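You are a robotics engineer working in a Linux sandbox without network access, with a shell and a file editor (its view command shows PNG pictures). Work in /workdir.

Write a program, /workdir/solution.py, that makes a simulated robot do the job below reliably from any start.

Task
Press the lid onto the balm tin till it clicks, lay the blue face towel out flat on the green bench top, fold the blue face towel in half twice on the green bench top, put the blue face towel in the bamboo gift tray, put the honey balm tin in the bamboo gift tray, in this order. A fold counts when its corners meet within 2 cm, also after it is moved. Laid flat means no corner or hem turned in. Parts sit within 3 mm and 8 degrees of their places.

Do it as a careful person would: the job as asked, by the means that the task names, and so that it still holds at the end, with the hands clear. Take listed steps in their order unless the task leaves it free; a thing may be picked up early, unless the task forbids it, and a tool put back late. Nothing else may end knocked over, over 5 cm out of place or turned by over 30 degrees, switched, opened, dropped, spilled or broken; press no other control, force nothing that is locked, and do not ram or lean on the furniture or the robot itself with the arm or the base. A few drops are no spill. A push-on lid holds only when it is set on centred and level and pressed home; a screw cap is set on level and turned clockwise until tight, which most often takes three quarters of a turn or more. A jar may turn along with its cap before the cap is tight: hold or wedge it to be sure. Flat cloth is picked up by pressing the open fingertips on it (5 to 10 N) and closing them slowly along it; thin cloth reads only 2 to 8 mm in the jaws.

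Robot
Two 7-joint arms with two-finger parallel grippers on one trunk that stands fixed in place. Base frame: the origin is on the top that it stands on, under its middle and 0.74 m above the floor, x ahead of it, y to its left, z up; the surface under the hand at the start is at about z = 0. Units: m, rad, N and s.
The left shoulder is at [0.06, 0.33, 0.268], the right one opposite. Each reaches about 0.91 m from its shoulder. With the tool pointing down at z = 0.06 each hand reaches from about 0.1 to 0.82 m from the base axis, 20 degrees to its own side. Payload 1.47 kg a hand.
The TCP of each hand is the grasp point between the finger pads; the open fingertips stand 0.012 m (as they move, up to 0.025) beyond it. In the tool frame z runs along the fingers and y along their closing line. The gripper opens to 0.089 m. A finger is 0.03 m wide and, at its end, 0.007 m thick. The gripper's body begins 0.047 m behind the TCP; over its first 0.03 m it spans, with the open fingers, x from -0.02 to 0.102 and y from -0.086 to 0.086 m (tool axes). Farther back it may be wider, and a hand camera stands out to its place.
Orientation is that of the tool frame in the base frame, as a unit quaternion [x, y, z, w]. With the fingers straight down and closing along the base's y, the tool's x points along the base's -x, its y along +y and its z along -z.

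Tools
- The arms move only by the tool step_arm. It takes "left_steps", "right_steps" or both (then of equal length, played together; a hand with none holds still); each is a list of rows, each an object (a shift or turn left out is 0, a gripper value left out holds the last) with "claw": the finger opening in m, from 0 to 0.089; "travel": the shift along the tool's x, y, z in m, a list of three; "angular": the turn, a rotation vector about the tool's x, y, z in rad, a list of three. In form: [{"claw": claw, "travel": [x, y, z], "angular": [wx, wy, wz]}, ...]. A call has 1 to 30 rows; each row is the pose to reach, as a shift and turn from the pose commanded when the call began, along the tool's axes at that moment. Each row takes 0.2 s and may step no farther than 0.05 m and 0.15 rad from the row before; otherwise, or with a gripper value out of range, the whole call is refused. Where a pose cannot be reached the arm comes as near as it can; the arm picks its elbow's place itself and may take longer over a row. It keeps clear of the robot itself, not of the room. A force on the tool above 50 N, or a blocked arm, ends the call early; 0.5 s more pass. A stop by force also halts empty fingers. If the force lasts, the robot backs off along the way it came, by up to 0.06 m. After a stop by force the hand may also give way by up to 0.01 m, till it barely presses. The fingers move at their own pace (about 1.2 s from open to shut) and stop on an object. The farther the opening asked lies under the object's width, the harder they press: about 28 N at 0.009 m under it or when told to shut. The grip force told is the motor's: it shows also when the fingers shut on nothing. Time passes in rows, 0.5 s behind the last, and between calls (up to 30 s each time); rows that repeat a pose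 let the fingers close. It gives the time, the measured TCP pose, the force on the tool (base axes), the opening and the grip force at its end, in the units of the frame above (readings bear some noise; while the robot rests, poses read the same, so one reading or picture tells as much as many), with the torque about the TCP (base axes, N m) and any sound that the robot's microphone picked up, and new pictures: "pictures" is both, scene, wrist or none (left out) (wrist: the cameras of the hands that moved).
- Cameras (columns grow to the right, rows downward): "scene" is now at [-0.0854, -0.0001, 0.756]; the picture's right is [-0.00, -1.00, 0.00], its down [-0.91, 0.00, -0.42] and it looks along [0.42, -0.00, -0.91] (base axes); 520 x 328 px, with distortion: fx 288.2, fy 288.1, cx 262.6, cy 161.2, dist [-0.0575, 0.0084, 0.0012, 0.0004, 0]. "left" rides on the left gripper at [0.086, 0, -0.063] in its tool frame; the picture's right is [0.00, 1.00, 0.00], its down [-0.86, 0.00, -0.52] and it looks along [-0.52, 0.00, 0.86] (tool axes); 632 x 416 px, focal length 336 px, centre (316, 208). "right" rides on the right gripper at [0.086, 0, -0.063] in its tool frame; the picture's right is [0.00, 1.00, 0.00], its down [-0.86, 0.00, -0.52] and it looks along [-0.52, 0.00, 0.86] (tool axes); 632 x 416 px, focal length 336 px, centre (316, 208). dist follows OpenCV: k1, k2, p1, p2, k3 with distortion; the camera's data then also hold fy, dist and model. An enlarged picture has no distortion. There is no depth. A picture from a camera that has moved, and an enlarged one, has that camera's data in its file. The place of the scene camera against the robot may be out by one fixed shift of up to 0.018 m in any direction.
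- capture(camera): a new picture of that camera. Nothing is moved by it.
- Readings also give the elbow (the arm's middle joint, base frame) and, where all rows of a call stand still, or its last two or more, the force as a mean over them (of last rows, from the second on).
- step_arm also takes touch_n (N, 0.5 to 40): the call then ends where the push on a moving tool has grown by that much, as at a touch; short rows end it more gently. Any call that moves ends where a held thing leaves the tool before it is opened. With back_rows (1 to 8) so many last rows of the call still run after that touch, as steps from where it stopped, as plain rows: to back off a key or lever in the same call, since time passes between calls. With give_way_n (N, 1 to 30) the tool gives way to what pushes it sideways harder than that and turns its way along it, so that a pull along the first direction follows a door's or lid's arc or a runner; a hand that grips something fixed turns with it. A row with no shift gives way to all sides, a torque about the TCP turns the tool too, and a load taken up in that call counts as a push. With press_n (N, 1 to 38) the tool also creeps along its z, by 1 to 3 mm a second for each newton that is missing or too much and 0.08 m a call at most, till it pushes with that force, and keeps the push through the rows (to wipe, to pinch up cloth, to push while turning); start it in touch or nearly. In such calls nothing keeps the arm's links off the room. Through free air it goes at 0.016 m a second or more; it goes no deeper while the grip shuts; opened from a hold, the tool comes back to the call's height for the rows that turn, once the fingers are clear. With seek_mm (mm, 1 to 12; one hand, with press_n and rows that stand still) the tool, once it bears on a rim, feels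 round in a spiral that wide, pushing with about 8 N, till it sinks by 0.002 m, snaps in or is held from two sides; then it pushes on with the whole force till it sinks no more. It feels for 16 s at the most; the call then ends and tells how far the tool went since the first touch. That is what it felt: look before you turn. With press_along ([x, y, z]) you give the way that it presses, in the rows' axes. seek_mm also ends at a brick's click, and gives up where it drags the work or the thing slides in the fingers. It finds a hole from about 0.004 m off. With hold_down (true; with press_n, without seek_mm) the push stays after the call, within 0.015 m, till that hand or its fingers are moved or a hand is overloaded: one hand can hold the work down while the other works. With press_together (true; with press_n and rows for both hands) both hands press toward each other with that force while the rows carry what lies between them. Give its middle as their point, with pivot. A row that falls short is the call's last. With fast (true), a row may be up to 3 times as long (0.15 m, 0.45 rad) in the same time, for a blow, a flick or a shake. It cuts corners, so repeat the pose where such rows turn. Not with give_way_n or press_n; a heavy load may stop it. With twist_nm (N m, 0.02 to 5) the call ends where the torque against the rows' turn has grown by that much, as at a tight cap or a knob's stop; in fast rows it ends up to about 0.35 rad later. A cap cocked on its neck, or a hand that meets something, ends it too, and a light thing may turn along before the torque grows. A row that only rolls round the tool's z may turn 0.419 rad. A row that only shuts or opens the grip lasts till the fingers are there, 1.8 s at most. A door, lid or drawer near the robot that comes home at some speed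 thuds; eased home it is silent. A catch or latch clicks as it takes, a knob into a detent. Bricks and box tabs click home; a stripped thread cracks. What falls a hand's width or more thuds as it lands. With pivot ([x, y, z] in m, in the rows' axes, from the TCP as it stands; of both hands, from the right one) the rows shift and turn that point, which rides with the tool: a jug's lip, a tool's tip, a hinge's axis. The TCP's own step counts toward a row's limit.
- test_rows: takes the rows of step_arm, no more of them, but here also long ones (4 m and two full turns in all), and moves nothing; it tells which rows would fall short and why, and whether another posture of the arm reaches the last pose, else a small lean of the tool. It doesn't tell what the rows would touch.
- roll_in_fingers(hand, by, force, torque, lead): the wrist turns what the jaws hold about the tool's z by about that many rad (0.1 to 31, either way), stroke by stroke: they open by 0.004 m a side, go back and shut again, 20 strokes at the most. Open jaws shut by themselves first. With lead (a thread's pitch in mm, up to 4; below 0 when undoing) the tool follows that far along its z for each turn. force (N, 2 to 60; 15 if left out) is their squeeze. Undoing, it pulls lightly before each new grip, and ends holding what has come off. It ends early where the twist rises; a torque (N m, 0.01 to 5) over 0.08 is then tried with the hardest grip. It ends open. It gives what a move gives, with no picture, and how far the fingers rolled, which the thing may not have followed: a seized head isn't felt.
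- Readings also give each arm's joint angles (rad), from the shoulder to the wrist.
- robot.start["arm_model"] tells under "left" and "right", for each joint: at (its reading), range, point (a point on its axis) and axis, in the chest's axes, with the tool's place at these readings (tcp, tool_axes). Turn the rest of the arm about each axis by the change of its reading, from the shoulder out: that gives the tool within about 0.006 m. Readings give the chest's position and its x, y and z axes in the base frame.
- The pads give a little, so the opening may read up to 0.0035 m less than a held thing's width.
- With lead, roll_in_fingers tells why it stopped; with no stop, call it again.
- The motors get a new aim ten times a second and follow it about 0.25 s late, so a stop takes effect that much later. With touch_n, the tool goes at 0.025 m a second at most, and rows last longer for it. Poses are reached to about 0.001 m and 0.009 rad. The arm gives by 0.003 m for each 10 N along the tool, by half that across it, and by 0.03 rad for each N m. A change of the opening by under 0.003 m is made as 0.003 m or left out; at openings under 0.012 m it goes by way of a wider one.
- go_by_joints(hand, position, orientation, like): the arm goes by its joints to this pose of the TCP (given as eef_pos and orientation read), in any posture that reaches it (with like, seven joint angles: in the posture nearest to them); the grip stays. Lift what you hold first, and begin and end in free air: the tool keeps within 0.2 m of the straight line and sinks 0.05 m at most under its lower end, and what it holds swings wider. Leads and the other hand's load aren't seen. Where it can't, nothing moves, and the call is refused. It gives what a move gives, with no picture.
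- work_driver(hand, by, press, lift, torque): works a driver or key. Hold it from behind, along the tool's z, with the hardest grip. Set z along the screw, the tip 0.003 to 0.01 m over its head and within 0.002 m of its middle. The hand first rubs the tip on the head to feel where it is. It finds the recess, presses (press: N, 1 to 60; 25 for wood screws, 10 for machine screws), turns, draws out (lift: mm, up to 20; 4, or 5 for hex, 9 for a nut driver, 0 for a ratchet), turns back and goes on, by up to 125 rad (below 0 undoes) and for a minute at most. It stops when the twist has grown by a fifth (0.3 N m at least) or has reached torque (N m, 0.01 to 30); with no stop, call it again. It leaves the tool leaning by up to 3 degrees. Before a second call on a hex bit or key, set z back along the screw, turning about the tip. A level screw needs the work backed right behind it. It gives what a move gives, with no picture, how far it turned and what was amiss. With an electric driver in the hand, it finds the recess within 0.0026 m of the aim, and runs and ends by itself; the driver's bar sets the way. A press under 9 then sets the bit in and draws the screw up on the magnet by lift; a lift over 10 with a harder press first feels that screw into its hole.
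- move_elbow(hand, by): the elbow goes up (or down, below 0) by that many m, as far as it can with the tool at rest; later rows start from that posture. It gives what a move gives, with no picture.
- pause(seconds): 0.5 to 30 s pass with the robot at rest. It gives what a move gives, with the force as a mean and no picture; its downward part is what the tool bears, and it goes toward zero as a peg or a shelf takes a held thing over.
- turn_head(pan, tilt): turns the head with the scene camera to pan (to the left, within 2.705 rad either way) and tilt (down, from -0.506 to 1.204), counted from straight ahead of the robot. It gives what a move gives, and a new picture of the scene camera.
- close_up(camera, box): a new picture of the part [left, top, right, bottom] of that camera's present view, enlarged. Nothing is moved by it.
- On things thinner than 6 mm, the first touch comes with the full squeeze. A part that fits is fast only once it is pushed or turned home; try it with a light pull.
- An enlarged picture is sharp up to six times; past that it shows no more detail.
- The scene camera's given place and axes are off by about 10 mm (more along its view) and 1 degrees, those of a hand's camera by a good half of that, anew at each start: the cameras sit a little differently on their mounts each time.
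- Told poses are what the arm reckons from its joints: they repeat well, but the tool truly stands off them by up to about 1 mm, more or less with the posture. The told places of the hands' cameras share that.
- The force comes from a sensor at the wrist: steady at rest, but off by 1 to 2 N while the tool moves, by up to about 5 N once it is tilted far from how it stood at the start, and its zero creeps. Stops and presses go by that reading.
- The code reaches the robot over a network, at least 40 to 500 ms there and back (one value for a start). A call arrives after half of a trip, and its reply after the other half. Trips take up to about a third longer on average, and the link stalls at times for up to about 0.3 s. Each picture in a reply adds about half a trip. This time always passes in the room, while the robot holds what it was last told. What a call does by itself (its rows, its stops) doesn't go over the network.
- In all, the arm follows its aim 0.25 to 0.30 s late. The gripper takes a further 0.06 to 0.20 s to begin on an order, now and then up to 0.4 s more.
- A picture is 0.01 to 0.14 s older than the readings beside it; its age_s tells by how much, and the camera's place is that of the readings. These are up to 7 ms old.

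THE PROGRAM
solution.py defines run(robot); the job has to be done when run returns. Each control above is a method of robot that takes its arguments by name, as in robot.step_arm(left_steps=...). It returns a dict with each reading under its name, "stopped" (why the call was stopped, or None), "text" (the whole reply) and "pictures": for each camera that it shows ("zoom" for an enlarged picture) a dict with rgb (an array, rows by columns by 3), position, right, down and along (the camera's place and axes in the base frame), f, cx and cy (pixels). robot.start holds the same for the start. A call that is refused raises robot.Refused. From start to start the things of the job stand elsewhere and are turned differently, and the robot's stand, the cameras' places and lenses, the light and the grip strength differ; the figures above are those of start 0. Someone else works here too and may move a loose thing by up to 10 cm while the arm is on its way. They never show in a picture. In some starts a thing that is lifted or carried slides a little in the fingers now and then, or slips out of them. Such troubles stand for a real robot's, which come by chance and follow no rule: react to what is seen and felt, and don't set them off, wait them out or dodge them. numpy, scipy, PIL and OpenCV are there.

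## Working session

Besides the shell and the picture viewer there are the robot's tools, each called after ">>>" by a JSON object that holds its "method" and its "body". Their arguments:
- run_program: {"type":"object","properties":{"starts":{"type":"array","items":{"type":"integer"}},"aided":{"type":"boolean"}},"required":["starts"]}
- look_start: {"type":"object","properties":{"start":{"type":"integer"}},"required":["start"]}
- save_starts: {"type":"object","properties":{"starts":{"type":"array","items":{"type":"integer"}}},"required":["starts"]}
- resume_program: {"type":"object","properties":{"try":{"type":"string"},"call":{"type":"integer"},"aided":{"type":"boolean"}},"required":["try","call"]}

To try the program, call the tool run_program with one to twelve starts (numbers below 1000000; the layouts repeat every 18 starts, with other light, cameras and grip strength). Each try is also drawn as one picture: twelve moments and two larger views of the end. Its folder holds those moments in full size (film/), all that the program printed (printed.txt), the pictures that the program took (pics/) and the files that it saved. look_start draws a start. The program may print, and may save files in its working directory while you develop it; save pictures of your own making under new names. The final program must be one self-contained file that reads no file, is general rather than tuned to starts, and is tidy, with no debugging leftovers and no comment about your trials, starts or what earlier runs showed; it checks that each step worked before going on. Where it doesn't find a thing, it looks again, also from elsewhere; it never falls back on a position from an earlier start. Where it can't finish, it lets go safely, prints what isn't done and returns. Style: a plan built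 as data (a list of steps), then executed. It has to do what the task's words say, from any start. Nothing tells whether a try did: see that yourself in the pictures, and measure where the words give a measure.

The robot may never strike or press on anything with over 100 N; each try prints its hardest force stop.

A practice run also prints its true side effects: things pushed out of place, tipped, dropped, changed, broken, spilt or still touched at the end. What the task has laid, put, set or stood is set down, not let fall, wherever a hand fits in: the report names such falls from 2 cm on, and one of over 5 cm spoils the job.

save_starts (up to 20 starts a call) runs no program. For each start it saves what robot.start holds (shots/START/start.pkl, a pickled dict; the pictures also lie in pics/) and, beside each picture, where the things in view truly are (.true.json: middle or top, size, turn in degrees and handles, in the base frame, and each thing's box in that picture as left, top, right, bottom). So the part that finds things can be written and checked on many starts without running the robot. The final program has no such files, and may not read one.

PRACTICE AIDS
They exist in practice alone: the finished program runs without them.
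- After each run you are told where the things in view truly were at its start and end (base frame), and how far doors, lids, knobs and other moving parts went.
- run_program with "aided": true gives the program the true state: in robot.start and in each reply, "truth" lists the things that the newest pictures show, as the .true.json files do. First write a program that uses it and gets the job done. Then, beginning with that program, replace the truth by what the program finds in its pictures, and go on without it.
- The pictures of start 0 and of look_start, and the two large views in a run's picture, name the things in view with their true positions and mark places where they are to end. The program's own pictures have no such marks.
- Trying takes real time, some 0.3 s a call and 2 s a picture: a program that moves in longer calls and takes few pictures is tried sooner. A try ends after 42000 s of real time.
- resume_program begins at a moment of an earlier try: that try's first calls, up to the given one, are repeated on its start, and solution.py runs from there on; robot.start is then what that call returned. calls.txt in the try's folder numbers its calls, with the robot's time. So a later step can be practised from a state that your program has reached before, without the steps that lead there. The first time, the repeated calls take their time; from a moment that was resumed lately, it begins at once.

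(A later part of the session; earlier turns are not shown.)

```bash
cd /workdir && cat src/a_core.py src/z_plan.py
```

```text
"""Close the balm tin, flatten and fold the face towel, and pack both into the gift tray."""
from collections import Counter, namedtuple
from contextlib import suppress
from itertools import combinations, repeat

import cv2
import numpy as np
from scipy.ndimage import gaussian_filter1d, minimum_filter1d
from scipy.optimize import least_squares
from scipy.spatial.transform import Rotation

SIDE = {"left": 1.0, "right": -1.0}
BASE = {"left": np.array([0.06, 0.33]), "right": np.array([0.06, -0.33])}
OPEN = 0.089            # widest opening of a gripper
TIP = 0.0245            # nearly shut fingertips beyond the TCP
WRIST = 0.271           # wrist behind those fingertips
SHOULDER_Z = 0.268
HEAD_POST = (0.0, 0.0)


class Trouble(Exception):
    """A step did not go as it should."""


# ---------------------------------------------------------------- geometry

def unit(v):
    return np.asarray(v, float) / np.linalg.norm(v)


def way(a):
    return np.array([np.cos(a), np.sin(a)])


def angle(v):
    return float(np.arctan2(v[1], v[0]))


def wrap(a):
    return (a + np.pi) % (2 * np.pi) - np.pi


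def across(v):
    return np.array([-v[1], v[0]])


def gap(a, b):
    return float(np.linalg.norm(np.subtract(a[:2], b[:2])))


def beyond(value, limit):
    return np.maximum(0, value - limit)


def pose(xy, z, heading, lean=(0.0, 0.0)):
    """A hand's pose: the place of the shut fingertips, the direction of the camera's side,
    and the horizontal direction that the fingers point to, times their angle from the plumb."""
    return np.array([xy[0], xy[1], z, heading, lean[0], lean[1]], float)


def axes(p):
    c, s = way(p[3])
    return Rotation.from_rotvec([p[5], -p[4], 0]).as_matrix() @ np.array([[c, s, 0], [s, -c, 0], [0, 0, -1.0]])


def tcp(p):
    return p[:3] - TIP * axes(p)[:, 2]


def raised(p, z):
    return np.r_[p[:2], z, p[3:]]


def backed(p, by):
    return np.r_[p[:3] - by * axes(p)[:, 2], p[3:]]


def shortening(width):
    """How far the fingertips draw back as the jaws open."""
    return TIP + 0.030 - np.sqrt(0.055 ** 2 - (width / 2 - 0.009) ** 2)


def azimuth(hand, xy):
    return angle(np.asarray(xy)[:2] - BASE[hand])


def nearest_heading(hand, xy, heading, prefer=None):
    """The same closing line, turned by half turns into the wrist's range."""
    outward = azimuth(hand, xy)
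    options = [a for a in heading + np.pi * np.arange(-3, 4) if abs(a - outward) <= 2.55]
    return min(options, key=lambda a: abs(a - (outward if prefer is None else prefer)))


def overreach(hand, p):
    """How far the wrist would be too near to its shoulder or too far from it."""
    wrist = backed(p, WRIST)
    out, up = gap(wrist, BASE[hand]), wrist[2] - SHOULDER_Z
    return max(0.0, np.interp(up, [0.04, 0.19], [0.225, 0.13]) - out, np.hypot(out - 0.076, up) - 0.62)


def hull(p, width=OPEN):
    """The camera, the knuckles and the wrist of a hand as balls: their places and radii."""
    span = max(0.035, 0.022 + width / 2)
    balls = np.array([[0.086, 0.02, -0.09, 0.025], [0.086, -0.02, -0.09, 0.025], [0, span, -0.09, 0.02], [0, -span, -0.09, 0.02],
                      [0, 0, -0.17, 0.045], [0, 0, -0.225, 0.045], [0, 0, -0.28, 0.045]])
    return p[:3] + balls[:, :3] @ axes(p).T, balls[:, 3]


def room_between(p, q):
    (places, radii), (others, _) = hull(p), hull(q)
    return (np.linalg.norm(places[:, None] - others, axis=-1) - radii[:, None] - radii).min()


def near_post(p):
    places, radii = hull(p)
    return (np.linalg.norm(places[:, :2] - HEAD_POST, axis=1) - radii).min() < 0.05


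def past_post(poses):
    """The poses turned, all the same way and as little as keeps the hand off the head's post."""
    turns = [[next((a for a in sign * np.arange(0, 1.7, 0.2) if not near_post(p + [0, 0, 0, a, 0, 0])), sign * 1.6) for p in poses]
             for sign in (1, -1)]
    return [p + [0, 0, 0, a, 0, 0] for p, a in zip(poses, min(turns, key=lambda turn: abs(sum(turn))))]


def in_reach(hand, p, along=None, hindrance=overreach):
    """The pose with the least added lean, radial or along a given line, that the arm reaches."""
    along = way(azimuth(hand, p)) if along is None else along
    options = [p + np.r_[0, 0, 0, 0, along * a] for a in np.arange(-0.6, 0.61, 0.025)]
    return min(options, key=lambda option: 50 * hindrance(hand, option) + np.linalg.norm(option - p))


# ---------------------------------------------------------------- arms

Surroundings = namedtuple("Surroundings", "walls wrist_now wrist_later")     # the wrist is the other arm's


class Arm:
    """One arm's kinematics, to foresee where its elbow goes."""

    def __init__(self, start, hand):
        model, chest = start["arm_model"][hand], np.array(start["chest position"])
        self.hand = hand
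        self.at, self.range = np.array(model["at"]), np.array(model["range"])
        self.points, self.tcp = np.array(model["point"]) + chest, np.array(model["tcp"]) + chest
        self.axes = np.array([unit(a) for a in model["axis"]])
        self.tool = np.array(model["tool_axes"]).T
        self.skews = [np.cross(np.eye(3), a) for a in self.axes]

    def chain(self, q):
        turn, shift, points, lines = np.eye(3), np.zeros(3), np.empty((7, 3)), np.empty((7, 3))
        for i, (k, point, a) in enumerate(zip(self.skews, self.points, q - self.at)):
            points[i], lines[i] = turn @ point + shift, turn @ self.axes[i]
            turn = turn @ (np.eye(3) + np.sin(a) * k + (1 - np.cos(a)) * k @ k)
            shift = points[i] - turn @ point
        return turn @ self.tcp + shift, turn @ self.tool, points, lines

    def jacobian(self, q):
        place, tool, points, lines = self.chain(q)
        return place, tool, np.vstack([np.cross(lines, place - points).T, lines.T])

    def follow(self, q, p):
        """The joint angles after the least motion to a pose close by, and the error left."""
        goal, frame = tcp(p), axes(p)
        for _ in range(4):
            place, tool, jacobian = self.jacobian(q)
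            error = np.r_[goal - place, cv2.Rodrigues(frame @ tool.T)[0].ravel()]
            if np.abs(error).max() < 5e-4:
                break
            step = jacobian.T @ np.linalg.solve(jacobian @ jacobian.T + 1e-4 * np.eye(6), error)
            q = np.clip(q + step * min(1, 0.4 / np.abs(step).max()), *self.range.T)
        return q, np.abs(error).max()

    def swings(self, q, p, around):
        """The ways to swing the elbow while the hand stays at its pose, each a list of postures."""
        floor, idle = min(self.strain(q, around)[0] - 0.002, 0.02), np.linalg.svd(self.jacobian(q)[2])[2][-1]
        for motion in (idle, -idle):
            postures = [q]
            while len(postures) < 12:
                ahead, error = self.follow(postures[-1] + 0.4 * motion, p)
                apart, before = (np.linalg.norm(self.chain(posture)[2][3] - around.wrist_now) for posture in (ahead, q))
                if error > 0.002 or self.play(ahead).min() < 0.01 or self.strain(ahead, around)[0] < floor or apart < min(0.23, before):
                    break
                idle_there = np.linalg.svd(self.jacobian(ahead)[2])[2][-1]
                postures, motion = postures + [ahead], idle_there * np.sign(idle_there @ motion)
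                yield postures[1:]

    def play(self, q):
        return np.minimum(q - self.range[:, 0], self.range[:, 1] - q)

    def strain(self, q, around):
        """How far the elbow and the forearm stay from the walls, and how awkward the posture is all in all."""
        _, _, points, lines = self.chain(q)
        elbow, wrist, out = points[3], points[4], SIDE[self.hand] * lines[3]
        balls = np.array([elbow + 0.085 * out, elbow - 0.02 * out, wrist + 0.2 * SIDE[self.hand] * lines[4] + 0.07 * out,
                          wrist + 0.03 * lines[5], wrist - 0.03 * lines[5]])
        room = min(around.walls[0] - balls[:, 0].max(), balls[:, 1].min() - around.walls[1]) - 0.05
        swung = abs((elbow[:2] - BASE[self.hand]) @ across(way(azimuth(self.hand, wrist))))
        singular = beyond(1, np.hypot(q[1], np.cos(q[2])) / 0.55)
        return room, (4 * beyond(1, room / 0.05) ** 2 + 0.3 * beyond(1, room / 0.12) + 3 * beyond(swung, 0.16) + 3 * singular ** 2
                      + 12 * beyond(0.14, gap(elbow, HEAD_POST)) + 12 * beyond(0.27, np.linalg.norm(elbow - around.wrist_later))
                      + 2 * (beyond(1, self.play(q) / [0.7, 0.3, 0.7, 0.04, 0.3, 0.3, 0.3]) ** 2).sum())

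    def foresee(self, q, rows, around):
        """The arm's room and strain, now and at each row."""
        states = [self.strain(q, around)]
        for p in rows:
            q, error = self.follow(q, p)
            states.append(np.add(self.strain(q, around), [0, 3 * (error > 0.004)]))
        return np.transpose(states)


def rows_along(starts, paths, step):
    """Even rows through the hands' waypoints, as many for one hand as for the other."""
    rows, last = {hand: [] for hand in paths}, dict(starts)
    for goals in zip(*paths.values()):
        moves = {hand: goal - last[hand] for hand, goal in zip(paths, goals)}
        count = max(1, *(int(np.ceil(max((np.linalg.norm(m[:3]) + TIP * np.linalg.norm(m[4:])) / step,
                                         np.linalg.norm(m[3:]) / 0.135))) for m in moves.values()))
        for hand, move in moves.items():
            rows[hand] += [last[hand] + move * (i + 1) / count for i in range(count)]
            last[hand] = last[hand] + move
    return rows


class Rig:
    """The robot, moved by poses in the base frame."""

    def __init__(self, robot):
        self.robot, self.state = robot, robot.start
        self.arms = {hand: Arm(robot.start, hand) for hand in SIDE}
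        self.walls = np.array([0.58, -0.48])    # x ahead and y to the right: taken as near until they are seen
        self.walls_seen, self.clicked = False, False
        self.aims = {hand: self.pose(hand) for hand in SIDE}

    def call(self, name, **arguments):
        try:
            reply = getattr(self.robot, name)(**arguments)
        except self.robot.Refused as refusal:
            raise Trouble(f"{name} was refused: {refusal}") from refusal
        if "left_eef_pos" in reply:
            self.state = reply
        self.clicked |= any(sound in str(reply.get("heard")) for sound in ("snap", "click"))
        return reply

    def width(self, hand):
        return self.state[hand + "_width"]

    def holds(self, hand):
        return 0.0015 < self.width(hand) < 0.06 and self.state[hand + "_gripper_force"] > 1

    def joints(self, hand):
        return np.array(self.state[hand + "_joint angles"])

    def frame(self, hand):
        return np.array(self.state[hand + "_eef_pos"]), Rotation.from_quat(self.state[hand + "_orientation"]).as_matrix()

    def pose(self, hand):
        place, tool = self.frame(hand)
        slant = np.hypot(*tool[:2, 2])
        lean = tool[:2, 2] / max(slant, 1e-9) * np.arctan2(slant, -tool[2, 2])
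        heading = angle(Rotation.from_rotvec([-lean[1], lean[0], 0]).apply(tool[:, 0]))
        q = self.joints(hand)
        wound = -SIDE[hand] * (q[0] + q[2] - q[6])
        tip = place + TIP * tool[:, 2]
        return pose(tip, tip[2], wound + wrap(heading - wound), lean)

    def crowding(self, p, width):
        """How far the hand would come too near to a wall."""
        places, radii = hull(p, width)
        return beyond(((places[:, :2] - self.walls) * [1, -1] + radii[:, None]).max(), -0.012)

    def around(self, hand):
        other, = SIDE.keys() - {hand}
        return Surroundings(self.walls, backed(self.pose(other), WRIST)[:3], backed(self.aims[other], WRIST)[:3])

    def ease_posture(self, hand, rows):
        """Swings the elbow beforehand, in short stages, if the rows would take it near a wall or a limit."""
        arm, here, q = self.arms[hand], self.pose(hand), self.joints(hand)

        def cost(swing):
            strains = arm.foresee(([q] + swing)[-1], rows, self.around(hand))[1]
            return (strains * 0.96 ** np.arange(len(strains))).max() + 0.02 * len(swing) + 0.1 * bool(swing)

        if cost([]) > 0.3 and here[2] > 0.011:
            with suppress(Trouble):
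                for like in min([[], *arm.swings(q, here, self.around(hand))], key=cost):
                    self.call("go_by_joints", hand=hand, position=tcp(here).tolist(), like=like.tolist(),
                              orientation=Rotation.from_matrix(axes(here)).as_quat().tolist())

    def safe_rows(self, hand, rows):
        """How many of the rows to go before the elbow is seen to again."""
        rooms, strains = self.arms[hand].foresee(self.joints(hand), rows, self.around(hand))
        tight = np.r_[strains[1:] > max(0.4, strains[0] + 0.15), True].argmax()
        close = np.r_[(rooms[1:] < min(0.015, rooms[0] - 0.002)) & self.walls_seen, True].argmax()
        return min(close, len(rows) if tight == len(rows) else max(2, tight - 1))

    def check_way(self, rows, claws):
        """Refuses rows that lead a hand too near to a wall or to the other hand."""
        for hand, poses in rows.items():
            width = self.width(hand) if claws[hand] is None else claws[hand]
            allowed = max(0.01, self.crowding(self.pose(hand), width) + 0.002)
            if self.walls_seen and any(self.crowding(p, width) > allowed for p in poses):
                raise Trouble(f"the {hand} hand would come too near to a wall")
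        least = min(0.015, room_between(*map(self.pose, SIDE)) - 0.002)
        if any(room_between(*pair) < least for pair in zip(*(rows.get(hand, repeat(self.pose(hand))) for hand in SIDE))):
            raise Trouble("the hands would come too near to each other")

    def step(self, rows, claws, **options):
        """Plays rows of poses in one call; tells whether a touch ended it."""
        steps = {}
        for hand, poses in rows.items():
            place, tool = self.frame(hand)
            steps[hand + "_steps"] = [dict({} if claw is None else {"claw": float(claw)}, travel=(tool.T @ (tcp(p) - place)).tolist(),
                                           angular=Rotation.from_matrix(tool.T @ axes(p)).as_rotvec().tolist())
                                      for p, claw in zip(poses, np.broadcast_to(claws[hand], len(poses)))]
        stopped = self.call("step_arm", **steps, **options)["stopped"]
        if stopped and "as much as was asked" not in stopped:
            raise Trouble(stopped)
        if not stopped and any(np.linalg.norm(self.pose(hand)[:3] - poses[-1][:3]) > 0.02 for hand, poses in rows.items()):
            raise Trouble("a hand fell short")
        return bool(stopped)

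    def move(self, paths, step=0.045, claw=None, rest=0, ahead=None, **options):
        """Leads the hands through their waypoints; `ahead` holds those that are to follow later.
        Tells whether a touch ended the move."""
        claws = claw if isinstance(claw, dict) else dict.fromkeys(paths, claw)
        rows = rows_along({hand: self.pose(hand) for hand in paths}, {hand: np.atleast_2d(path) for hand, path in paths.items()}, step)
        self.check_way(rows, claws)
        later = {}
        for hand, poses in rows.items():
            later[hand] = rows_along({hand: poses[-1]}, {hand: (ahead or {}).get(hand, [])}, 0.045)[hand]
            poses += poses[-1:] * rest
            self.aims[hand] = poses[-1]
        while any(rows.values()):
            for hand in SIDE:
                self.ease_posture(hand, rows.get(hand, []) + later.get(hand, []))
            while not (count := min(self.safe_rows(hand, poses[:30]) for hand, poses in rows.items())):
                if all(np.abs(poses[0] - self.pose(hand)).max() < 0.012 for hand, poses in rows.items()):
                    raise Trouble("an arm would come too near to a wall")
                rows = {hand: [(self.pose(hand) + poses[0]) / 2] + poses for hand, poses in rows.items()}
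            if self.step({hand: poses[:count] for hand, poses in rows.items()}, claws, **options):
                return True
            rows = {hand: poses[count:] for hand, poses in rows.items()}
        return False

    def arc(self, hand, goal, height):
        """Waypoints up, round the arm's base and down to a pose."""
        here = self.pose(hand)
        top = max(height, min(here[2], goal[2]))
        first, last = raised(here, max(top, here[2])), raised(goal, max(top, goal[2]))
        points = []
        for t in np.linspace(0, 1, 7):
            p = first + t * (last - first)
            bow = (1 - t) * min(gap(first, BASE[hand]), 0.28) + t * min(gap(last, BASE[hand]), 0.28)
            p[:2] = BASE[hand] + max(gap(p, BASE[hand]), bow) * way(azimuth(hand, p))
            points.append(in_reach(hand, p))
        return past_post(points) + [goal]

    def travel(self, goals, height=0.12, **options):
        """Takes the hands to their poses through free air."""
        self.move({hand: self.arc(hand, goal, height) for hand, goal in goals.items()}, **options)

    def set_claw(self, hands, *widths, **options):
        return self.call("step_arm", **{hand + "_steps": [{"claw": w} for w in widths] for hand in hands}, **options)

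    def set_free(self):
        """Lowers the hands till what they hold bears on something, opens them and lifts them clear."""
        for hand in list(filter(self.holds, SIDE)):
            self.move({hand: in_reach(hand, raised(self.pose(hand), 0.0))}, step=0.005, touch_n=2)
            self.set_claw([hand], self.width(hand) + 0.02)
        for hand in SIDE:
            if self.pose(hand)[2] < 0.1:
                self.move({hand: in_reach(hand, raised(self.pose(hand), 0.12))})
        self.set_claw(SIDE, OPEN)


# ---------------------------------------------------------------- the plan

Step = namedtuple("Step", "name do check tries rescue", defaults=[None])


def make_plan(rig):
    bench = Bench(rig)
    tin, towel = Tin(rig, bench), Towel(rig, bench)
    return [
        Step("find the bench's edges and the tray", bench.survey, bench.surveyed, 2),
        Step("stand the tin on the bench", tin.stand, tin.stands, 6),
        Step("set the lid on the tin", tin.cover, tin.covered, 6),
        Step("press the lid till it clicks", tin.press, tin.shut, 4),
        Step("set the tin out of the towel's way", tin.set_aside, tin.aside, 4),
        Step("lay the towel out flat", towel.spread, towel.flat, 24, towel.let_go),
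        Step("fold the towel in half", towel.fold_once, towel.folded_once, 7, towel.let_go),
        Step("fold the towel in half again", towel.fold_twice, towel.folded_twice, 6, towel.let_go),
        Step("put the towel in the tray", towel.pack, towel.packed, 4, towel.let_go),
        Step("put the tin in the tray", tin.pack, tin.packed, 4),
        Step("take the hands clear", bench.park, bench.clear, 2),
    ]


def attempt(action):
    """Carries an action out; gives its result, or the trouble that ended it."""
    try:
        return action()
    except Trouble as trouble:
        print(f"  trouble: {trouble}")
        return trouble


def holds(step):
    result = attempt(step.check)
    return not isinstance(result, Trouble) and bool(result)


def execute(plan, rig):
    """Does the steps in order. After each, it falls back to the last step whose result still holds.
    Gives the steps that are not done."""
    done, tries = 0, Counter()
    while done < len(plan) and tries[done] < plan[done].tries:
        step = plan[done]
        tries[done] += 1
        print(step.name)
        if isinstance(attempt(step.do), Trouble):
            for action in filter(None, (step.rescue, rig.set_free)):
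                attempt(action)
        done += 1
        while done and not holds(plan[done - 1]):
            done -= 1
    return plan[done:]


def run(robot):
    rig = Rig(robot)
    plan = make_plan(rig)
    undone = execute(plan, rig)
    if undone:
        attempt(rig.set_free)
        attempt(plan[-1].do)
        print("Not done: " + "; ".join(step.name for step in undone))
    else:
        print("The job is done.")
```

```bash
cd /workdir && cat src/b_sight.py src/d_work.py
```

```text
# ---------------------------------------------------------------- sight

CELL = 0.003                                # the bench is mapped in cells of this size
GRID = np.stack(np.meshgrid(np.arange(-0.12, 0.9, CELL), np.arange(-1.0, 0.85, CELL), indexing="ij"), -1)
FINGERTIPS = np.array([[-0.0492, 0.0225, 0.101], [0.0492, 0.0225, 0.101]])  # open, in a true hand camera's axes
TRAY_RIM, TRAY_FLOOR, TRAY_INSIDE = 0.028, 0.005, np.array([0.2, 0.326])
YELLOW_RADIUS = {"lid": 0.0215, "tin": 0.0235}      # of the lid's label and of the balm


def cell(xy):
    index = np.round((np.asarray(xy)[..., :2] - GRID[0, 0]) / CELL).astype(int)
    return index[..., 0].clip(0, GRID.shape[0] - 1), index[..., 1].clip(0, GRID.shape[1] - 1)


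def opened(mask, size):
    return cv2.morphologyEx(mask.astype(np.uint8), cv2.MORPH_OPEN, np.ones((size, size))) > 0


def grown(mask, size):
    return cv2.dilate(mask.astype(np.uint8), np.ones((size, size))) > 0


def outlines(mask):
    """The outlines of a mask's patches, the largest first."""
    found, nesting = cv2.findContours(mask.astype(np.uint8), cv2.RETR_CCOMP, cv2.CHAIN_APPROX_NONE)
    return sorted((c[:, 0] for i, c in enumerate(found) if nesting[0, i, 3] < 0), key=cv2.contourArea, reverse=True)


def finger_mask(rgb):
    """The black fingers, which enter a hand camera's picture from below."""
    soft = cv2.GaussianBlur(rgb.astype(np.float32), (0, 0), 0.7)
    grey = soft.mean(2)
    dark, light = np.percentile(grey[-40:], 6), np.median(grey[:len(grey) * 3 // 4])
    colour = cv2.GaussianBlur(soft - grey[..., None], (0, 0), 1.0)
    tinge = np.linalg.norm(colour - np.median(colour[-40:][grey[-40:] < dark + 8], axis=0), axis=2)
    _, labels = cv2.connectedComponents(opened(grey + tinge < dark + 0.4 * (light - dark), 5).astype(np.uint8))
    return np.isin(labels, labels[-1]) & (labels > 0)


def find_fingertips(picture):
    """Where a hand camera sees its open fingertips, from the picture's centre and over the focal length."""
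    rows, columns = np.nonzero(opened(finger_mask(picture["rgb"]), 9))
    seen = []
    for half in (columns < picture["cx"], columns >= picture["cx"]):
        if half.sum() < 2000:
            return None
        end = half & (rows < rows[half].min() + 4)
        if np.ptp(columns[end]) > 36:
            return None
        seen.append([columns[end].mean() - picture["cx"], rows[end].mean() - 1.5 - picture["cy"]])
    seen = np.array(seen) / picture["f"]
    (left, right), slant = seen[:, 0], seen[0, 1] - seen[1, 1]
    return seen if abs(slant) < 0.025 and 0.65 < right - left < 1.45 and abs(left + right) < 0.4 else None


def mount_error(fingertips):
    """The likeliest shift and turn of a hand camera on its mount."""
    def misfit(error):
        points = Rotation.from_rotvec(-error[3:]).apply(FINGERTIPS - error[:3])
        return np.r_[(points[:, :2] / points[:, 2:] - fingertips).ravel() / 0.0015,
                     error / [0.004, 0.004, 0.008, 0.006, 0.006, 0.006]]

    return least_squares(misfit, np.zeros(6)).x


def commonest(colours, guess):
    for _ in range(6):
        near = colours[np.linalg.norm(colours - guess, axis=1) < 0.07]
        guess = near.mean(0) if len(near) > 200 else guess
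    return guess


class View:
    """A hand camera's picture with its corrected place, and its colours as against the bench's."""

    def __init__(self, picture, mount, tint):
        told = np.array([picture["right"], picture["down"], picture["along"]]).T
        self.place = picture["position"] + told @ mount[:3]
        self.axes = told @ Rotation.from_rotvec(mount[3:]).as_matrix()
        self.focal, self.centre = picture["f"], np.array([picture["cx"], picture["cy"]])
        logs = np.log(cv2.GaussianBlur(picture["rgb"].astype(np.float32), (0, 0), 1.0) + 6)
        self.light, chroma = logs.mean(2), logs[..., [0, 2]] - logs[..., 1:2]
        self.known = ~grown(finger_mask(picture["rgb"]), 7)
        if tint is None:
            near = np.stack([self.from_above(chroma[..., i]) for i in (0, 1)], -1)[
                self.from_above(self.known) & (GRID[..., 0] < 0.55) & (np.abs(GRID[..., 1]) < 0.45)]
            tint = commonest(near, np.median(near, axis=0))
        self.tint = tint
        self.red, self.blue = np.moveaxis(chroma - tint, -1, 0).astype(np.float32)
        self.greenish = (np.hypot(self.red, self.blue) < 0.11) & self.known
        self.edges = np.hypot(*np.gradient(cv2.GaussianBlur(logs[..., 0], (0, 0), 1.0)))

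    def bare(self):
        """The cells that show bare bench: wide stretches of its colour without an edge."""
        _, labels = cv2.connectedComponents(opened(self.greenish & (self.edges < 0.02), 3).astype(np.uint8), connectivity=4)
        labels = cv2.remap(labels.astype(np.float32), self.pixels(GRID, 0.0).clip(-9, 9999), None, cv2.INTER_NEAREST).astype(int)
        areas = np.bincount(labels.ravel()) * CELL ** 2
        return (labels > 0) & (areas[labels] > 0.017)

    def rays(self, pixels):
        return np.c_[(np.atleast_2d(pixels) - self.centre) / self.focal, np.ones(len(np.atleast_2d(pixels)))] @ self.axes.T

    def ground(self, pixels, z):
        rays = self.rays(pixels)
        return self.place[:2] + rays[:, :2] * (z - self.place[2]) / rays[:, 2:]

    def pixels(self, xy, z):
        seen = (np.concatenate([xy, np.full(xy.shape[:-1] + (1,), z)], -1) - self.place) @ self.axes
        return (self.centre + self.focal * seen[..., :2] / np.maximum(seen[..., 2:], 1e-3)).astype(np.float32)

    def from_above(self, layer, z=0.0, points=GRID):
        """A layer of the picture sampled at an array of points on a level plane."""
        sample = cv2.remap(layer.astype(np.float32), self.pixels(points, z).clip(-9, 9999), None, cv2.INTER_LINEAR)
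        return sample > 0.5 if layer.dtype == bool else sample

    def cut_off(self, outline):
        """Which points of an outline lie at the picture's border or at the fingers."""
        rim = grown(~np.pad(self.known, 1), 7)[1:-1, 1:-1]
        return rim[outline[:, 1], outline[:, 0]]


def find_walls(view):
    """Where the bench ends ahead and to the right."""
    votes = 2.0 * view.from_above(view.greenish) - view.from_above(view.known & (view.blue - view.red < 0.3))
    votes = votes * (GRID[..., 0] > 0.1) * (GRID[..., 1] < 0.0)
    within = np.cumsum(np.cumsum(votes, 0)[:, ::-1], 1)[:, ::-1]
    corner = GRID[np.unravel_index(within.argmax(), within.shape)]
    return corner if corner[0] > 0.45 and corner[1] < -0.4 else None


class Tray:
    """The tray as one view shows it. Its own axes point away from the robot and to the left."""

    def __init__(self, view, outline):
        middle, size, turn = cv2.minAreaRect(view.ground(outline, TRAY_RIM).astype(np.float32))
        length = way(np.radians(turn) + (size[1] > size[0]) * np.pi / 2)
        self.middle, self.size, self.length = np.array(middle), np.sort(size), length * np.sign(length[1])
        self.axes = np.array([-across(self.length), self.length])
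        self.whole = not view.cut_off(outline).any()
        self.right_edge = self.middle[1] - np.abs(self.axes[:, 1]) @ TRAY_INSIDE / 2

    def local(self, xy):
        return (np.asarray(xy)[..., :2] - self.middle) @ self.axes.T

    def at(self, ahead, left):
        return self.middle + np.array([ahead, left]) @ self.axes

    def holds(self, xy, margin):
        return bool((np.abs(self.local(xy)) < TRAY_INSIDE / 2 - margin).all())


def find_tray(view):
    for outline in outlines(opened((view.red - view.blue > 0.3) & (view.blue < -0.12) & view.known, 3))[:1]:
        tray = Tray(view, outline)
        if tray.size[0] > 0.08:
            return tray
    return None


def fit_disc(view, outline, radius):
    """The middle in space of a round face of known radius, its slope and the outline's misfit."""
    rays = view.rays(outline)

    def misfit(disc):
        normal = np.r_[-disc[3:], 1]
        points = view.place + rays * ((disc[:3] - view.place) @ normal / (rays @ normal))[:, None]
        return np.r_[np.linalg.norm(points - disc[:3], axis=1) - radius, 0.008 * disc[3:]] / 0.0005

    fit = least_squares(misfit, np.r_[view.ground(outline, 0.02).mean(0), 0.02, 0, 0], loss="soft_l1")
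    return fit.x[:3], fit.x[3:], 0.0005 * np.sqrt(np.mean(fit.fun ** 2))


def find_discs(view):
    """The yellow faces in view: the lid's label, which bears print, and the balm in the open tin."""
    found = {}
    for level in (-0.04, 0.0, 0.04, 0.08, 0.14, 0.22, 0.32, 0.45):
        for outline in outlines(opened((view.blue < -level) & view.known, 3)):
            extent = np.sort(cv2.minAreaRect(view.ground(outline, 0.02).astype(np.float32))[1])
            if not 0.025 < extent[0] <= extent[1] < 0.07 or len(outline) < 50 or view.cut_off(outline).mean() > 0.1:
                continue
            hull = np.zeros(view.light.shape, np.uint8)
            cv2.fillConvexPoly(hull, cv2.convexHull(outline), 1)
            depth = cv2.distanceTransform(hull, cv2.DIST_L2, 3)
            face = depth > 0.35 * depth.max()
            strokes = cv2.morphologyEx(np.where(hull, view.light, view.light[face].min()).astype(np.float32),
                                       cv2.MORPH_BLACKHAT, np.ones((int(0.3 * depth.max()) * 2 + 1,) * 2))
            print_depth = np.percentile(strokes[face], 90)
            kind = "lid" if print_depth > 0.06 else "tin"
            rim = outlines(hull)[0]
            place, slope, error = fit_disc(view, rim, YELLOW_RADIUS[kind])
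            doubt = abs(level + np.log(0.58 + 0.5 * np.exp(np.median(view.blue[face]))))   # 0: half way to the rim's colour
            if error < 0.001 and -0.005 < place[2] < 0.055 and doubt < found.get(kind, {"doubt": 1})["doubt"]:
                found[kind] = {"place": place, "slope": slope, "doubt": doubt}
    return found


# ---------------------------------------------------------------- the work place

PARKED = {"left": pose((0.36, 0.46), 0.25, 0.4), "right": pose((0.36, -0.30), 0.30, 0.1)}


def looking_down(hand, xy, height, heading=0.0):
    """The pose that holds a hand's camera plumb over a point, with the fingers out of its way."""
    p = pose(xy, height, heading, 0.35 * way(heading))
    p[:3] -= axes(p) @ [0.086, 0, -0.063 - TIP]
    return in_reach(hand, p)


def away(xy):
    return np.linalg.norm(GRID - np.asarray(xy)[:2], axis=-1)


class Bench:
    """What the hands' cameras have shown of the work place."""

    def __init__(self, rig):
        self.rig = rig
        self.fingertips = {hand: [] for hand in SIDE}
        self.tints = dict.fromkeys(SIDE)
        self.bare = np.zeros(GRID.shape[:2], bool)
        self.discs = {}
        self.view, self.tray = None, None
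        for hand, picture in rig.state.get("pictures", {}).items():
            self.calibrate(hand, picture)

    def calibrate(self, hand, picture):
        seen = find_fingertips(picture) if hand in SIDE and self.rig.width(hand) > OPEN - 0.001 else None
        if seen is not None:
            self.fingertips[hand].append(seen)

    def look(self, hand):
        picture = self.rig.call("capture", camera=hand)["pictures"][hand]
        self.calibrate(hand, picture)
        if not self.fingertips[hand]:
            raise Trouble(f"the {hand} camera doesn't show its fingertips")
        self.view = view = View(picture, mount_error(np.median(self.fingertips[hand], axis=0)), self.tints[hand])
        self.tints[hand] = view.tint
        known = view.from_above(view.known)
        self.bare[known] = view.bare()[known]
        return view

    def look_from(self, hand, p):
        self.rig.travel({hand: p}, claw=OPEN, rest=1)
        return self.look(hand)

    def park(self, *hands):
        goals = {hand: PARKED[hand] for hand in hands or SIDE if gap(self.rig.pose(hand), PARKED[hand]) > 0.02}
        if goals:
            self.rig.travel(goals, claw=OPEN)

    def clear(self):
        return all(self.rig.pose(hand)[2] > 0.15 for hand in SIDE)

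    def find_walls(self):
        self.park("left")
        for xy, heading in (((0.33, -0.25), 2.4), ((0.36, -0.28), 2.1), ((0.38, -0.18), 2.6)):
            walls = find_walls(self.look_from("right", pose(xy, 0.31, heading)))
            if walls is not None:
                self.rig.walls, self.rig.walls_seen = walls, True
                return
        raise Trouble("the bench's edges are not in sight")

    def find_tray(self):
        """Looks down on the whole tray; gives that view."""
        self.park("right")
        x = self.rig.walls[0] - 0.24
        places = [(x, 0.3), (x, 0.1), (x, 0.5), (x - 0.1, 0.3)] if self.tray is None else [self.tray.middle, (x, 0.3)]
        for _ in range(6):
            view = self.look_from("left", looking_down("left", places.pop(0), 0.46))
            tray = find_tray(view)
            if tray and tray.whole:
                self.tray = tray
                return view
            places = ([tray.middle] if tray else []) + places + [(x, 0.2), (x, 0.4)]
        raise Trouble("the tray is not in sight")

    def survey(self):
        self.find_walls()
        self.find_tray()

    def surveyed(self):
        return self.rig.walls_seen and self.tray is not None

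    def zone(self):
        """The far left corner of where the towel is spread out: beside the tray, clear of the walls,
        and so that the near right corner is not too close to the right arm's base."""
        x = min(0.58, self.rig.walls[0] - 0.10)
        least = self.rig.walls[1] + TOWEL_LENGTH + 0.12
        options = np.linspace(max(least, self.tray.right_edge - 0.08), least, 30)
        near_right = np.c_[np.full(30, x - TOWEL_WIDTH), options - TOWEL_LENGTH + 0.02] - BASE["right"]
        return np.array([x, options[np.argmin(10 * beyond(0.22, np.linalg.norm(near_right, axis=1)) + np.abs(options - 0.1))]])

    def find_disc(self, kind):
        """Looks round the left arm's base till the lid or the tin shows; gives its rough place."""
        sweep = [(-0.1, 0.33), (-1.1, 0.27), (0.9, 0.31), (-0.7, 0.48), (0.3, 0.45), (1.8, 0.28), (-0.55, 0.25), (0.4, 0.25)]
        while kind not in self.discs and sweep:
            outward, distance = sweep.pop(0)
            xy = np.minimum(BASE["left"] + distance * way(outward), [self.rig.walls[0] - 0.14, np.inf])
            view = self.look_from("left", pose(xy, 0.2, outward))
            self.discs.update({name: disc["place"] for name, disc in find_discs(view).items()})
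        if kind not in self.discs:
            raise Trouble(f"the {kind} is not in sight")
        return self.discs[kind]

    def free_spot(self, clearance, nearest, cost):
        """The bare spot in the left hand's reach where a cost, given on the grid, is least."""
        bare = ~opened(~self.bare, 3)
        room = CELL * cv2.distanceTransform(bare.astype(np.uint8), cv2.DIST_L2, 5)
        fit = ((room > clearance) & (away(BASE["left"]) > nearest) & (away(BASE["left"]) < 0.6) & (away((0, 0)) > 0.2)
               & (GRID[..., 0] < self.rig.walls[0] - 0.17) & (GRID[..., 0] > 0.02) & (GRID[..., 1] > -0.16))
        if not fit.any():
            raise Trouble("no free spot is in sight")
        return GRID[fit][cost[fit].argmin()]
```

```bash
cd /workdir && cat src/e_tin.py; cat dev/full_run.py; cat dev/build.sh; cat dev/steps.sh; cat dev/rounds.py
```

```text
# ---------------------------------------------------------------- the tin and its lid

DISC_WIDTH = 0.054
GRIP_DEPTH = {"lid": 0.0105, "tin": 0.019}      # of the fingertips under the top
HEIGHT = {"lid": 0.012, "tin": 0.026, "shut": 0.028}
BOARD_TOP = 0.01


def disc_grip(place, z, heading, lean):
    """The pose for a round thing, leaning back about the closing line, with the fingers' lowest edge at z."""
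    xy = np.asarray(place)[:2] - 0.025 * lean * way(heading)
    return pose(xy, z + 0.015 * np.sin(lean) - shortening(DISC_WIDTH), heading, -lean * way(heading))


def least_lean(place, heading):
    return next((a for a in np.arange(0, 0.58, 0.025) if overreach("left", disc_grip(place, 0, heading, a)) == 0), None)


class Tin:
    """The left hand's work on the tin. Once it is shut, it is known by its lid."""

    def __init__(self, rig, bench):
        self.rig, self.bench = rig, bench
        self.spot, self.fast = None, False

    def choose_grip(self, kind, place, slope, lean):
        """The heading and lean that keep the fingers clear of other things and across the thing's slope."""
        options = []
        for turn in np.arange(-1.5, 1.51, 0.15):
            heading = azimuth("left", place) + turn
            needed = least_lean(place, heading)
            line = across(way(heading))
            if needed is None or gap(place, BASE["left"]) - 0.086 * abs(np.sin(turn)) < 0.088:
                continue
            if any(near_post(backed(disc_grip(place, 0, heading, max(needed, lean)), by)) for by in (0, 0.1)):
                continue
            fingers = np.array([[place[:2] + side * out * line + along * way(heading)
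                                 for out in (0.036, 0.041, 0.046) for along in (-0.015, 0, 0.015)] for side in (-1, 1)])
            cost = ((~self.bench.bare[cell(fingers)]).mean(1) ** 2).sum() + 6 * abs(slope @ line) + needed + 0.1 * abs(turn)
            for name, other in self.bench.discs.items():
                cost += 200 * (name != kind) * beyond(0.036, np.linalg.norm(fingers - other[:2], axis=-1).min())
            options.append((cost, heading, max(needed, lean)))
        if not options:
            raise Trouble(f"the {kind} is out of reach")
        return min(options)[1:]

    def sight(self, kind, lean=0.0):
        """Hovers over the lid or tin, which may have been moved, till it lies right under the fingers."""
        lost = None
        for _ in range(4):
            place = self.bench.find_disc(kind)
            if lost is not None and gap(place, lost) < 0.015:
                place = self.tip_over(place)
            heading, slant = self.choose_grip(kind, place, np.zeros(2), lean)
            seen = find_discs(self.bench.look_from("left", in_reach("left", backed(disc_grip(place, place[2], heading, slant), 0.09))))
            del self.bench.discs[kind]
            self.bench.discs.update({name: disc["place"] for name, disc in seen.items()})
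            if kind in seen and gap(seen[kind]["place"], place) < 0.025:
                return seen[kind]
            lost = None if kind in seen else place
        raise Trouble(f"the {kind} is not where it showed")

    def tip_over(self, place):
        """A face that shows from aside but not from above stands on its rim: nudges it onto its back; gives its new place."""
        side = unit(self.bench.view.place[:2] - place[:2])
        heading = nearest_heading("left", place, angle(side))
        start, end = (in_reach("left", pose(place[:2] + by * side, DISC_WIDTH - 0.01, heading)) for by in (0.045, -0.025))
        self.rig.travel({"left": start}, claw=0.0)
        self.rig.move({"left": end}, step=0.005, touch_n=4)
        return np.r_[place[:2] - 0.05 * side, HEIGHT["shut"]]

    def squeeze(self):
        self.rig.set_claw(["left"], 0.03)
        self.check_hold()

    def check_hold(self):
        if not 0.046 < self.rig.width("left") < 0.06:
            raise Trouble("the left hand holds neither tin nor lid")

    def pick(self, kind, depth, lean=0.0):
        """Takes the lid or tin; gives the lean of the grip."""
        disc = self.sight(kind, lean)
        place = disc["place"]
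        heading, lean = self.choose_grip(kind, place, disc["slope"], lean)
        grip = disc_grip(place, max(0.0015, place[2] - depth), heading, lean)
        self.rig.move({"left": [backed(grip, 0.07), backed(grip, depth + 0.008)]}, claw=0.074)
        if self.rig.move({"left": grip}, step=0.004, touch_n=3):
            short = self.rig.pose("left")[2] - grip[2]
            if short > depth - 0.006:
                raise Trouble(f"a finger came down on the {kind}")
            self.rig.move({"left": raised(grip, grip[2] + short + 0.0045)})
        self.squeeze()
        return lean

    def carry(self, goal, standing):
        """Takes the held thing to a pose, no higher than what lies on the way calls for.
        `standing` is the hand's height at which the thing would stand on the bench."""
        places = rows_along({"left": self.rig.pose("left")}, {"left": self.rig.arc("left", goal, 0)}, 0.02)["left"]
        tops = [TRAY_RIM for p in places if self.bench.tray.holds(p, -0.045)]
        tops += [disc[2] for disc in self.bench.discs.values() for p in places if gap(p, disc) < 0.075]
        self.rig.travel({"left": goal}, height=standing + max([BOARD_TOP] + tops) + 0.009, step=0.03)

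    def lift(self, kind, depth, spot, heading):
        """Takes the lid or tin; gives the hand's pose that would stand it on a spot of the bench."""
        lean = self.pick(kind, depth, least_lean(spot, heading))
        height = self.bench.discs.pop(kind)[2] - HEIGHT["shut" if self.fast else kind]
        if self.fast:
            self.bench.discs.clear()
        return raised(disc_grip(spot, 0, heading, lean), self.rig.pose("left")[2] - max(0, height))

    def set_down(self, drop, press=None):
        """Lowers the held thing till it bears, and lets go."""
        self.check_hold()
        here = self.rig.pose("left")
        if not self.rig.move({"left": raised(here, here[2] - drop)}, step=0.0025, touch_n=2):
            raise Trouble("nothing bore the thing that was set down")
        self.check_hold()
        if press:
            self.rig.call("step_arm", left_steps=[{}] * 4, press_n=press)
        self.rig.set_claw(["left"], self.rig.width("left") + 0.022)

    def move_to(self, kind, depth, spot, heading):
        """Stands the lid or tin on a spot of the bench."""
        down = self.lift(kind, depth, spot, heading)
        self.carry(raised(down, max(down[2] + 0.019, self.rig.pose("left")[2] + 0.01)), down[2])
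        self.set_down(0.045)
        self.bench.discs[kind] = np.r_[spot, HEIGHT[kind]]

    def centre(self, spot, z, heading):
        """Squeezes a thing from two sides, which centres it under the hand; ends holding it."""
        for turn in (np.pi / 4, -np.pi / 4):
            self.rig.set_claw(["left"], 0.08)
            self.rig.move({"left": disc_grip(spot, z, heading + turn, 0)})
            self.squeeze()

    def work_spot(self, kind, other):
        """A free spot near the lid or tin and apart from the other one; for the tin, out of the towel's way if there is one."""
        cost = (away(self.bench.find_disc(kind)) + 20 * beyond(0.28, away(BASE["left"])) + 20 * beyond(0.115, away(other))
                + 0.5 * (kind == "tin") * (GRID[..., 1] < self.bench.zone()[1] + 0.16))
        return self.bench.free_spot(0.06, 0.24, cost)

    def lay_lid_aside(self):
        spot = self.work_spot("lid", self.spot)
        self.move_to("lid", GRIP_DEPTH["lid"], spot, azimuth("left", self.spot))
        return spot

    def lid_lies_on(self):
        return self.spot is not None and gap(self.bench.find_disc("lid"), self.spot) < 0.045

    def stand(self):
        """Stands the open tin level on a known spot of the bench."""
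        if self.lid_lies_on():
            self.lay_lid_aside()
        self.spot = None
        spot = self.work_spot("tin", self.bench.find_disc("lid"))
        heading = azimuth("left", spot)
        self.move_to("tin", GRIP_DEPTH["tin"], spot, heading)
        self.centre(spot, 0.008, heading)
        self.rig.set_claw(["left"], 0.08)
        self.spot = spot

    def stands(self):
        if self.spot is None or self.lid_lies_on():
            return False
        tin = self.sight("tin")
        return gap(tin["place"], self.spot) < 0.006 and tin["place"][2] < HEIGHT["tin"] + 0.008

    def cover(self):
        """Sets the lid on the tin, centred and level."""
        heading = azimuth("left", self.spot)
        self.centre(self.lay_lid_aside(), 0.002, heading)
        del self.bench.discs["lid"]
        self.carry(disc_grip(self.spot, HEIGHT["tin"] + 0.008, heading - np.pi / 4, 0), self.rig.pose("left")[2])
        self.rig.clicked = False
        self.set_down(0.022, press=5)
        self.bench.discs["lid"] = np.r_[self.spot, HEIGHT["shut"]]

    def covered(self):
        lid = self.sight("lid")
        return (gap(lid["place"], self.spot) < 0.007 and abs(lid["place"][2] - HEIGHT["shut"] - 0.001) < 0.006
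                and np.linalg.norm(lid["slope"]) < 0.1)

    def press(self):
        """Pushes on the lid's middle with the shut fingertips, harder and harder, till it clicks.
        Without a click the lid is lifted aside: the tin comes along only if it is fast."""
        over = pose(self.sight("lid")["place"], HEIGHT["shut"] + 0.012, self.rig.pose("left")[3])
        self.rig.move({"left": raised(over, 0.07)}, claw=0.0, rest=5)
        self.rig.move({"left": over})
        self.rig.move({"left": raised(over, HEIGHT["shut"] - 0.004)}, step=0.0025, touch_n=3)
        for force in (12, 22, 31, 38):
            self.rig.call("step_arm", left_steps=[{}] * 7, press_n=force)
            if self.rig.clicked:
                break
        self.rig.move({"left": raised(over, 0.07)})
        if not self.rig.clicked:
            self.lay_lid_aside()
        lid = self.sight("lid")
        self.fast = lid["place"][2] > 0.02 and np.linalg.norm(lid["slope"]) < 0.1

    def shut(self):
        return self.fast

    def set_aside(self):
        if not self.aside():
            cost = 10 * beyond(0.22, away(BASE["left"])) + 50 * beyond(self.bench.zone()[1] + 0.17, GRID[..., 1]) + away(self.spot)
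            spot = self.bench.free_spot(0.045, 0.14, cost)
            self.move_to("lid", GRIP_DEPTH["tin"], spot, azimuth("left", spot))
            self.sight("lid")

    def aside(self):
        return self.bench.find_disc("lid")[1] > self.bench.zone()[1] + 0.13

    def place_in_tray(self):
        """The middle of the widest stretch of the tray's floor that the towel leaves free."""
        cloth = find_cloth(self.bench.find_tray(), 0.02)
        if cloth is None:
            raise Trouble("the towel is not in sight in the tray")
        tray, half = self.bench.tray, TRAY_INSIDE[1] / 2
        covered = tray.local(cloth.points)[:, 1]
        free, end = max((half - covered.max(), 1), (half + covered.min(), -1))
        return end * (half - np.clip(free / 2, DISC_WIDTH / 2 + 0.005, 0.05))

    def pack(self):
        """Carries the shut tin low along the tray's near side, lifts it over the rim and stands it beside the towel."""
        left = self.place_in_tray()
        tray = self.bench.tray
        spot, front = tray.at(0, left), tray.at(-TRAY_INSIDE[0] / 2 - 0.055, left)
        heading = nearest_heading("left", spot, angle(tray.length))
        down = self.lift("lid", GRIP_DEPTH["tin"], spot, heading)
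        self.carry(in_reach("left", pose(front, down[2] + 0.019, heading)), down[2])
        over = raised(down, down[2] + TRAY_RIM + 0.01)
        self.rig.move({"left": [raised(self.rig.pose("left"), over[2]), over, raised(down, down[2] + TRAY_FLOOR + 0.012)]}, step=0.025)
        self.set_down(0.03)
        self.bench.discs["lid"] = np.r_[spot, HEIGHT["shut"] + TRAY_FLOOR]

    def packed(self):
        lid = self.sight("lid")
        return (self.bench.tray.holds(lid["place"], DISC_WIDTH / 2 - 0.005) and np.linalg.norm(lid["slope"]) < 0.14
                and abs(lid["place"][2] - HEIGHT["shut"] - TRAY_FLOOR) < 0.009)
SNAP = False
hook(Towel, "ease_off", before=lambda w, h: snap("arrived", w, [h]))
def run(robot):
    r, plan, b, t, w = wire(robot)
    for k, v in next_job().items():
        globals()[k].update(v)
    plan = [s._replace(tries=min(s.tries, 10 if "flat" in s.name else 4 if "tin" in s.name else 3 if s.name.endswith("half") else 2)) for s in plan]
    finish(execute(plan, r))
#!/bin/bash
# usage: dev/build.sh <<EOF def run... ; builds an experiment
cat /workdir/src/[a-z]_*.py /workdir/dev/log.py /workdir/dev/hooks.py - > /workdir/solution.py
python3 -m py_compile /workdir/solution.py
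#!/bin/bash
# steps.sh runs... : one line of steps and troubles per run
for r in "$@"; do echo "== $r $(grep -h ^JOB $r/log.txt)"; grep -h "^[a-z]\|trouble\|lies_in\|\] step_arm\|go_by\|move_elbow" $r/log.txt | sed -E 's/.*lies_in ([0-9]) (True|False).*spread (.*)/[\1\2 \3]/; s/lay the towel out flat/L/; s/fold the towel in half again/F2/; s/fold the towel in half/F1/; s/put the towel in the tray/P/; s/find the bench.*//; s/.*go_by_joints.*/gbj/; s/  trouble: /!/; s/stand the tin on the bench/stand/; s/set the lid on the tin/cover/; s/press the lid till it clicks/press/; s/set the tin out.*/aside/; s/put the tin in the tray/PT/; s/take the hands clear/clear/' | cut -c1-150 | tr '\n' ' '; echo; done
import sys,re,os,numpy as np
for run in sys.argv[1:]:
    f=run+'/log.txt'
    if not os.path.exists(f): continue
    out=[]; stage=''; P=None
    for l in open(f):
        if not l.startswith((' ','[')):
            stage=l.strip()
            if stage.startswith('lay the'): out.append('|')
            elif stage.startswith('fold'): out.append('|F')
        if not stage.startswith('lay the'): continue
        m=re.match(r"\s+grips \{'(\w+)': \(\[.*?\], ([\d.]+)\)(,?)",l)
        if m: kind='hem' if m[3] else ('L' if m[1]=='left' else 'top' if float(m[2])<0.045 else 'tip')
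        m=re.search(r'pinched \| . \[(.*?)\].*?w=([\d.]+)',l)
        if m: P=np.array([float(x) for x in m[1].split()]); w=float(m[2])*1000
        m=re.match(r'\s+OWN pinched (\[\[.*\]\])',l)
        if m:
            d=np.linalg.norm(np.array(eval(m[1]))[:,:2]-P[:2],axis=1)
            out.append(kind if kind=='hem' else '%s%.0f%s'%(kind,w,'c'*int((d<0.05).sum())))
        if 'trouble' in l: out.append('!')
        m=re.search(r'lies_in 1 (\w+).*spread ([\d.]+)',l)
        if m: out.append('OK' if m[1]=='True' else m[2][1:4])
    print(run[5:],' '.join(out)[:330])
```

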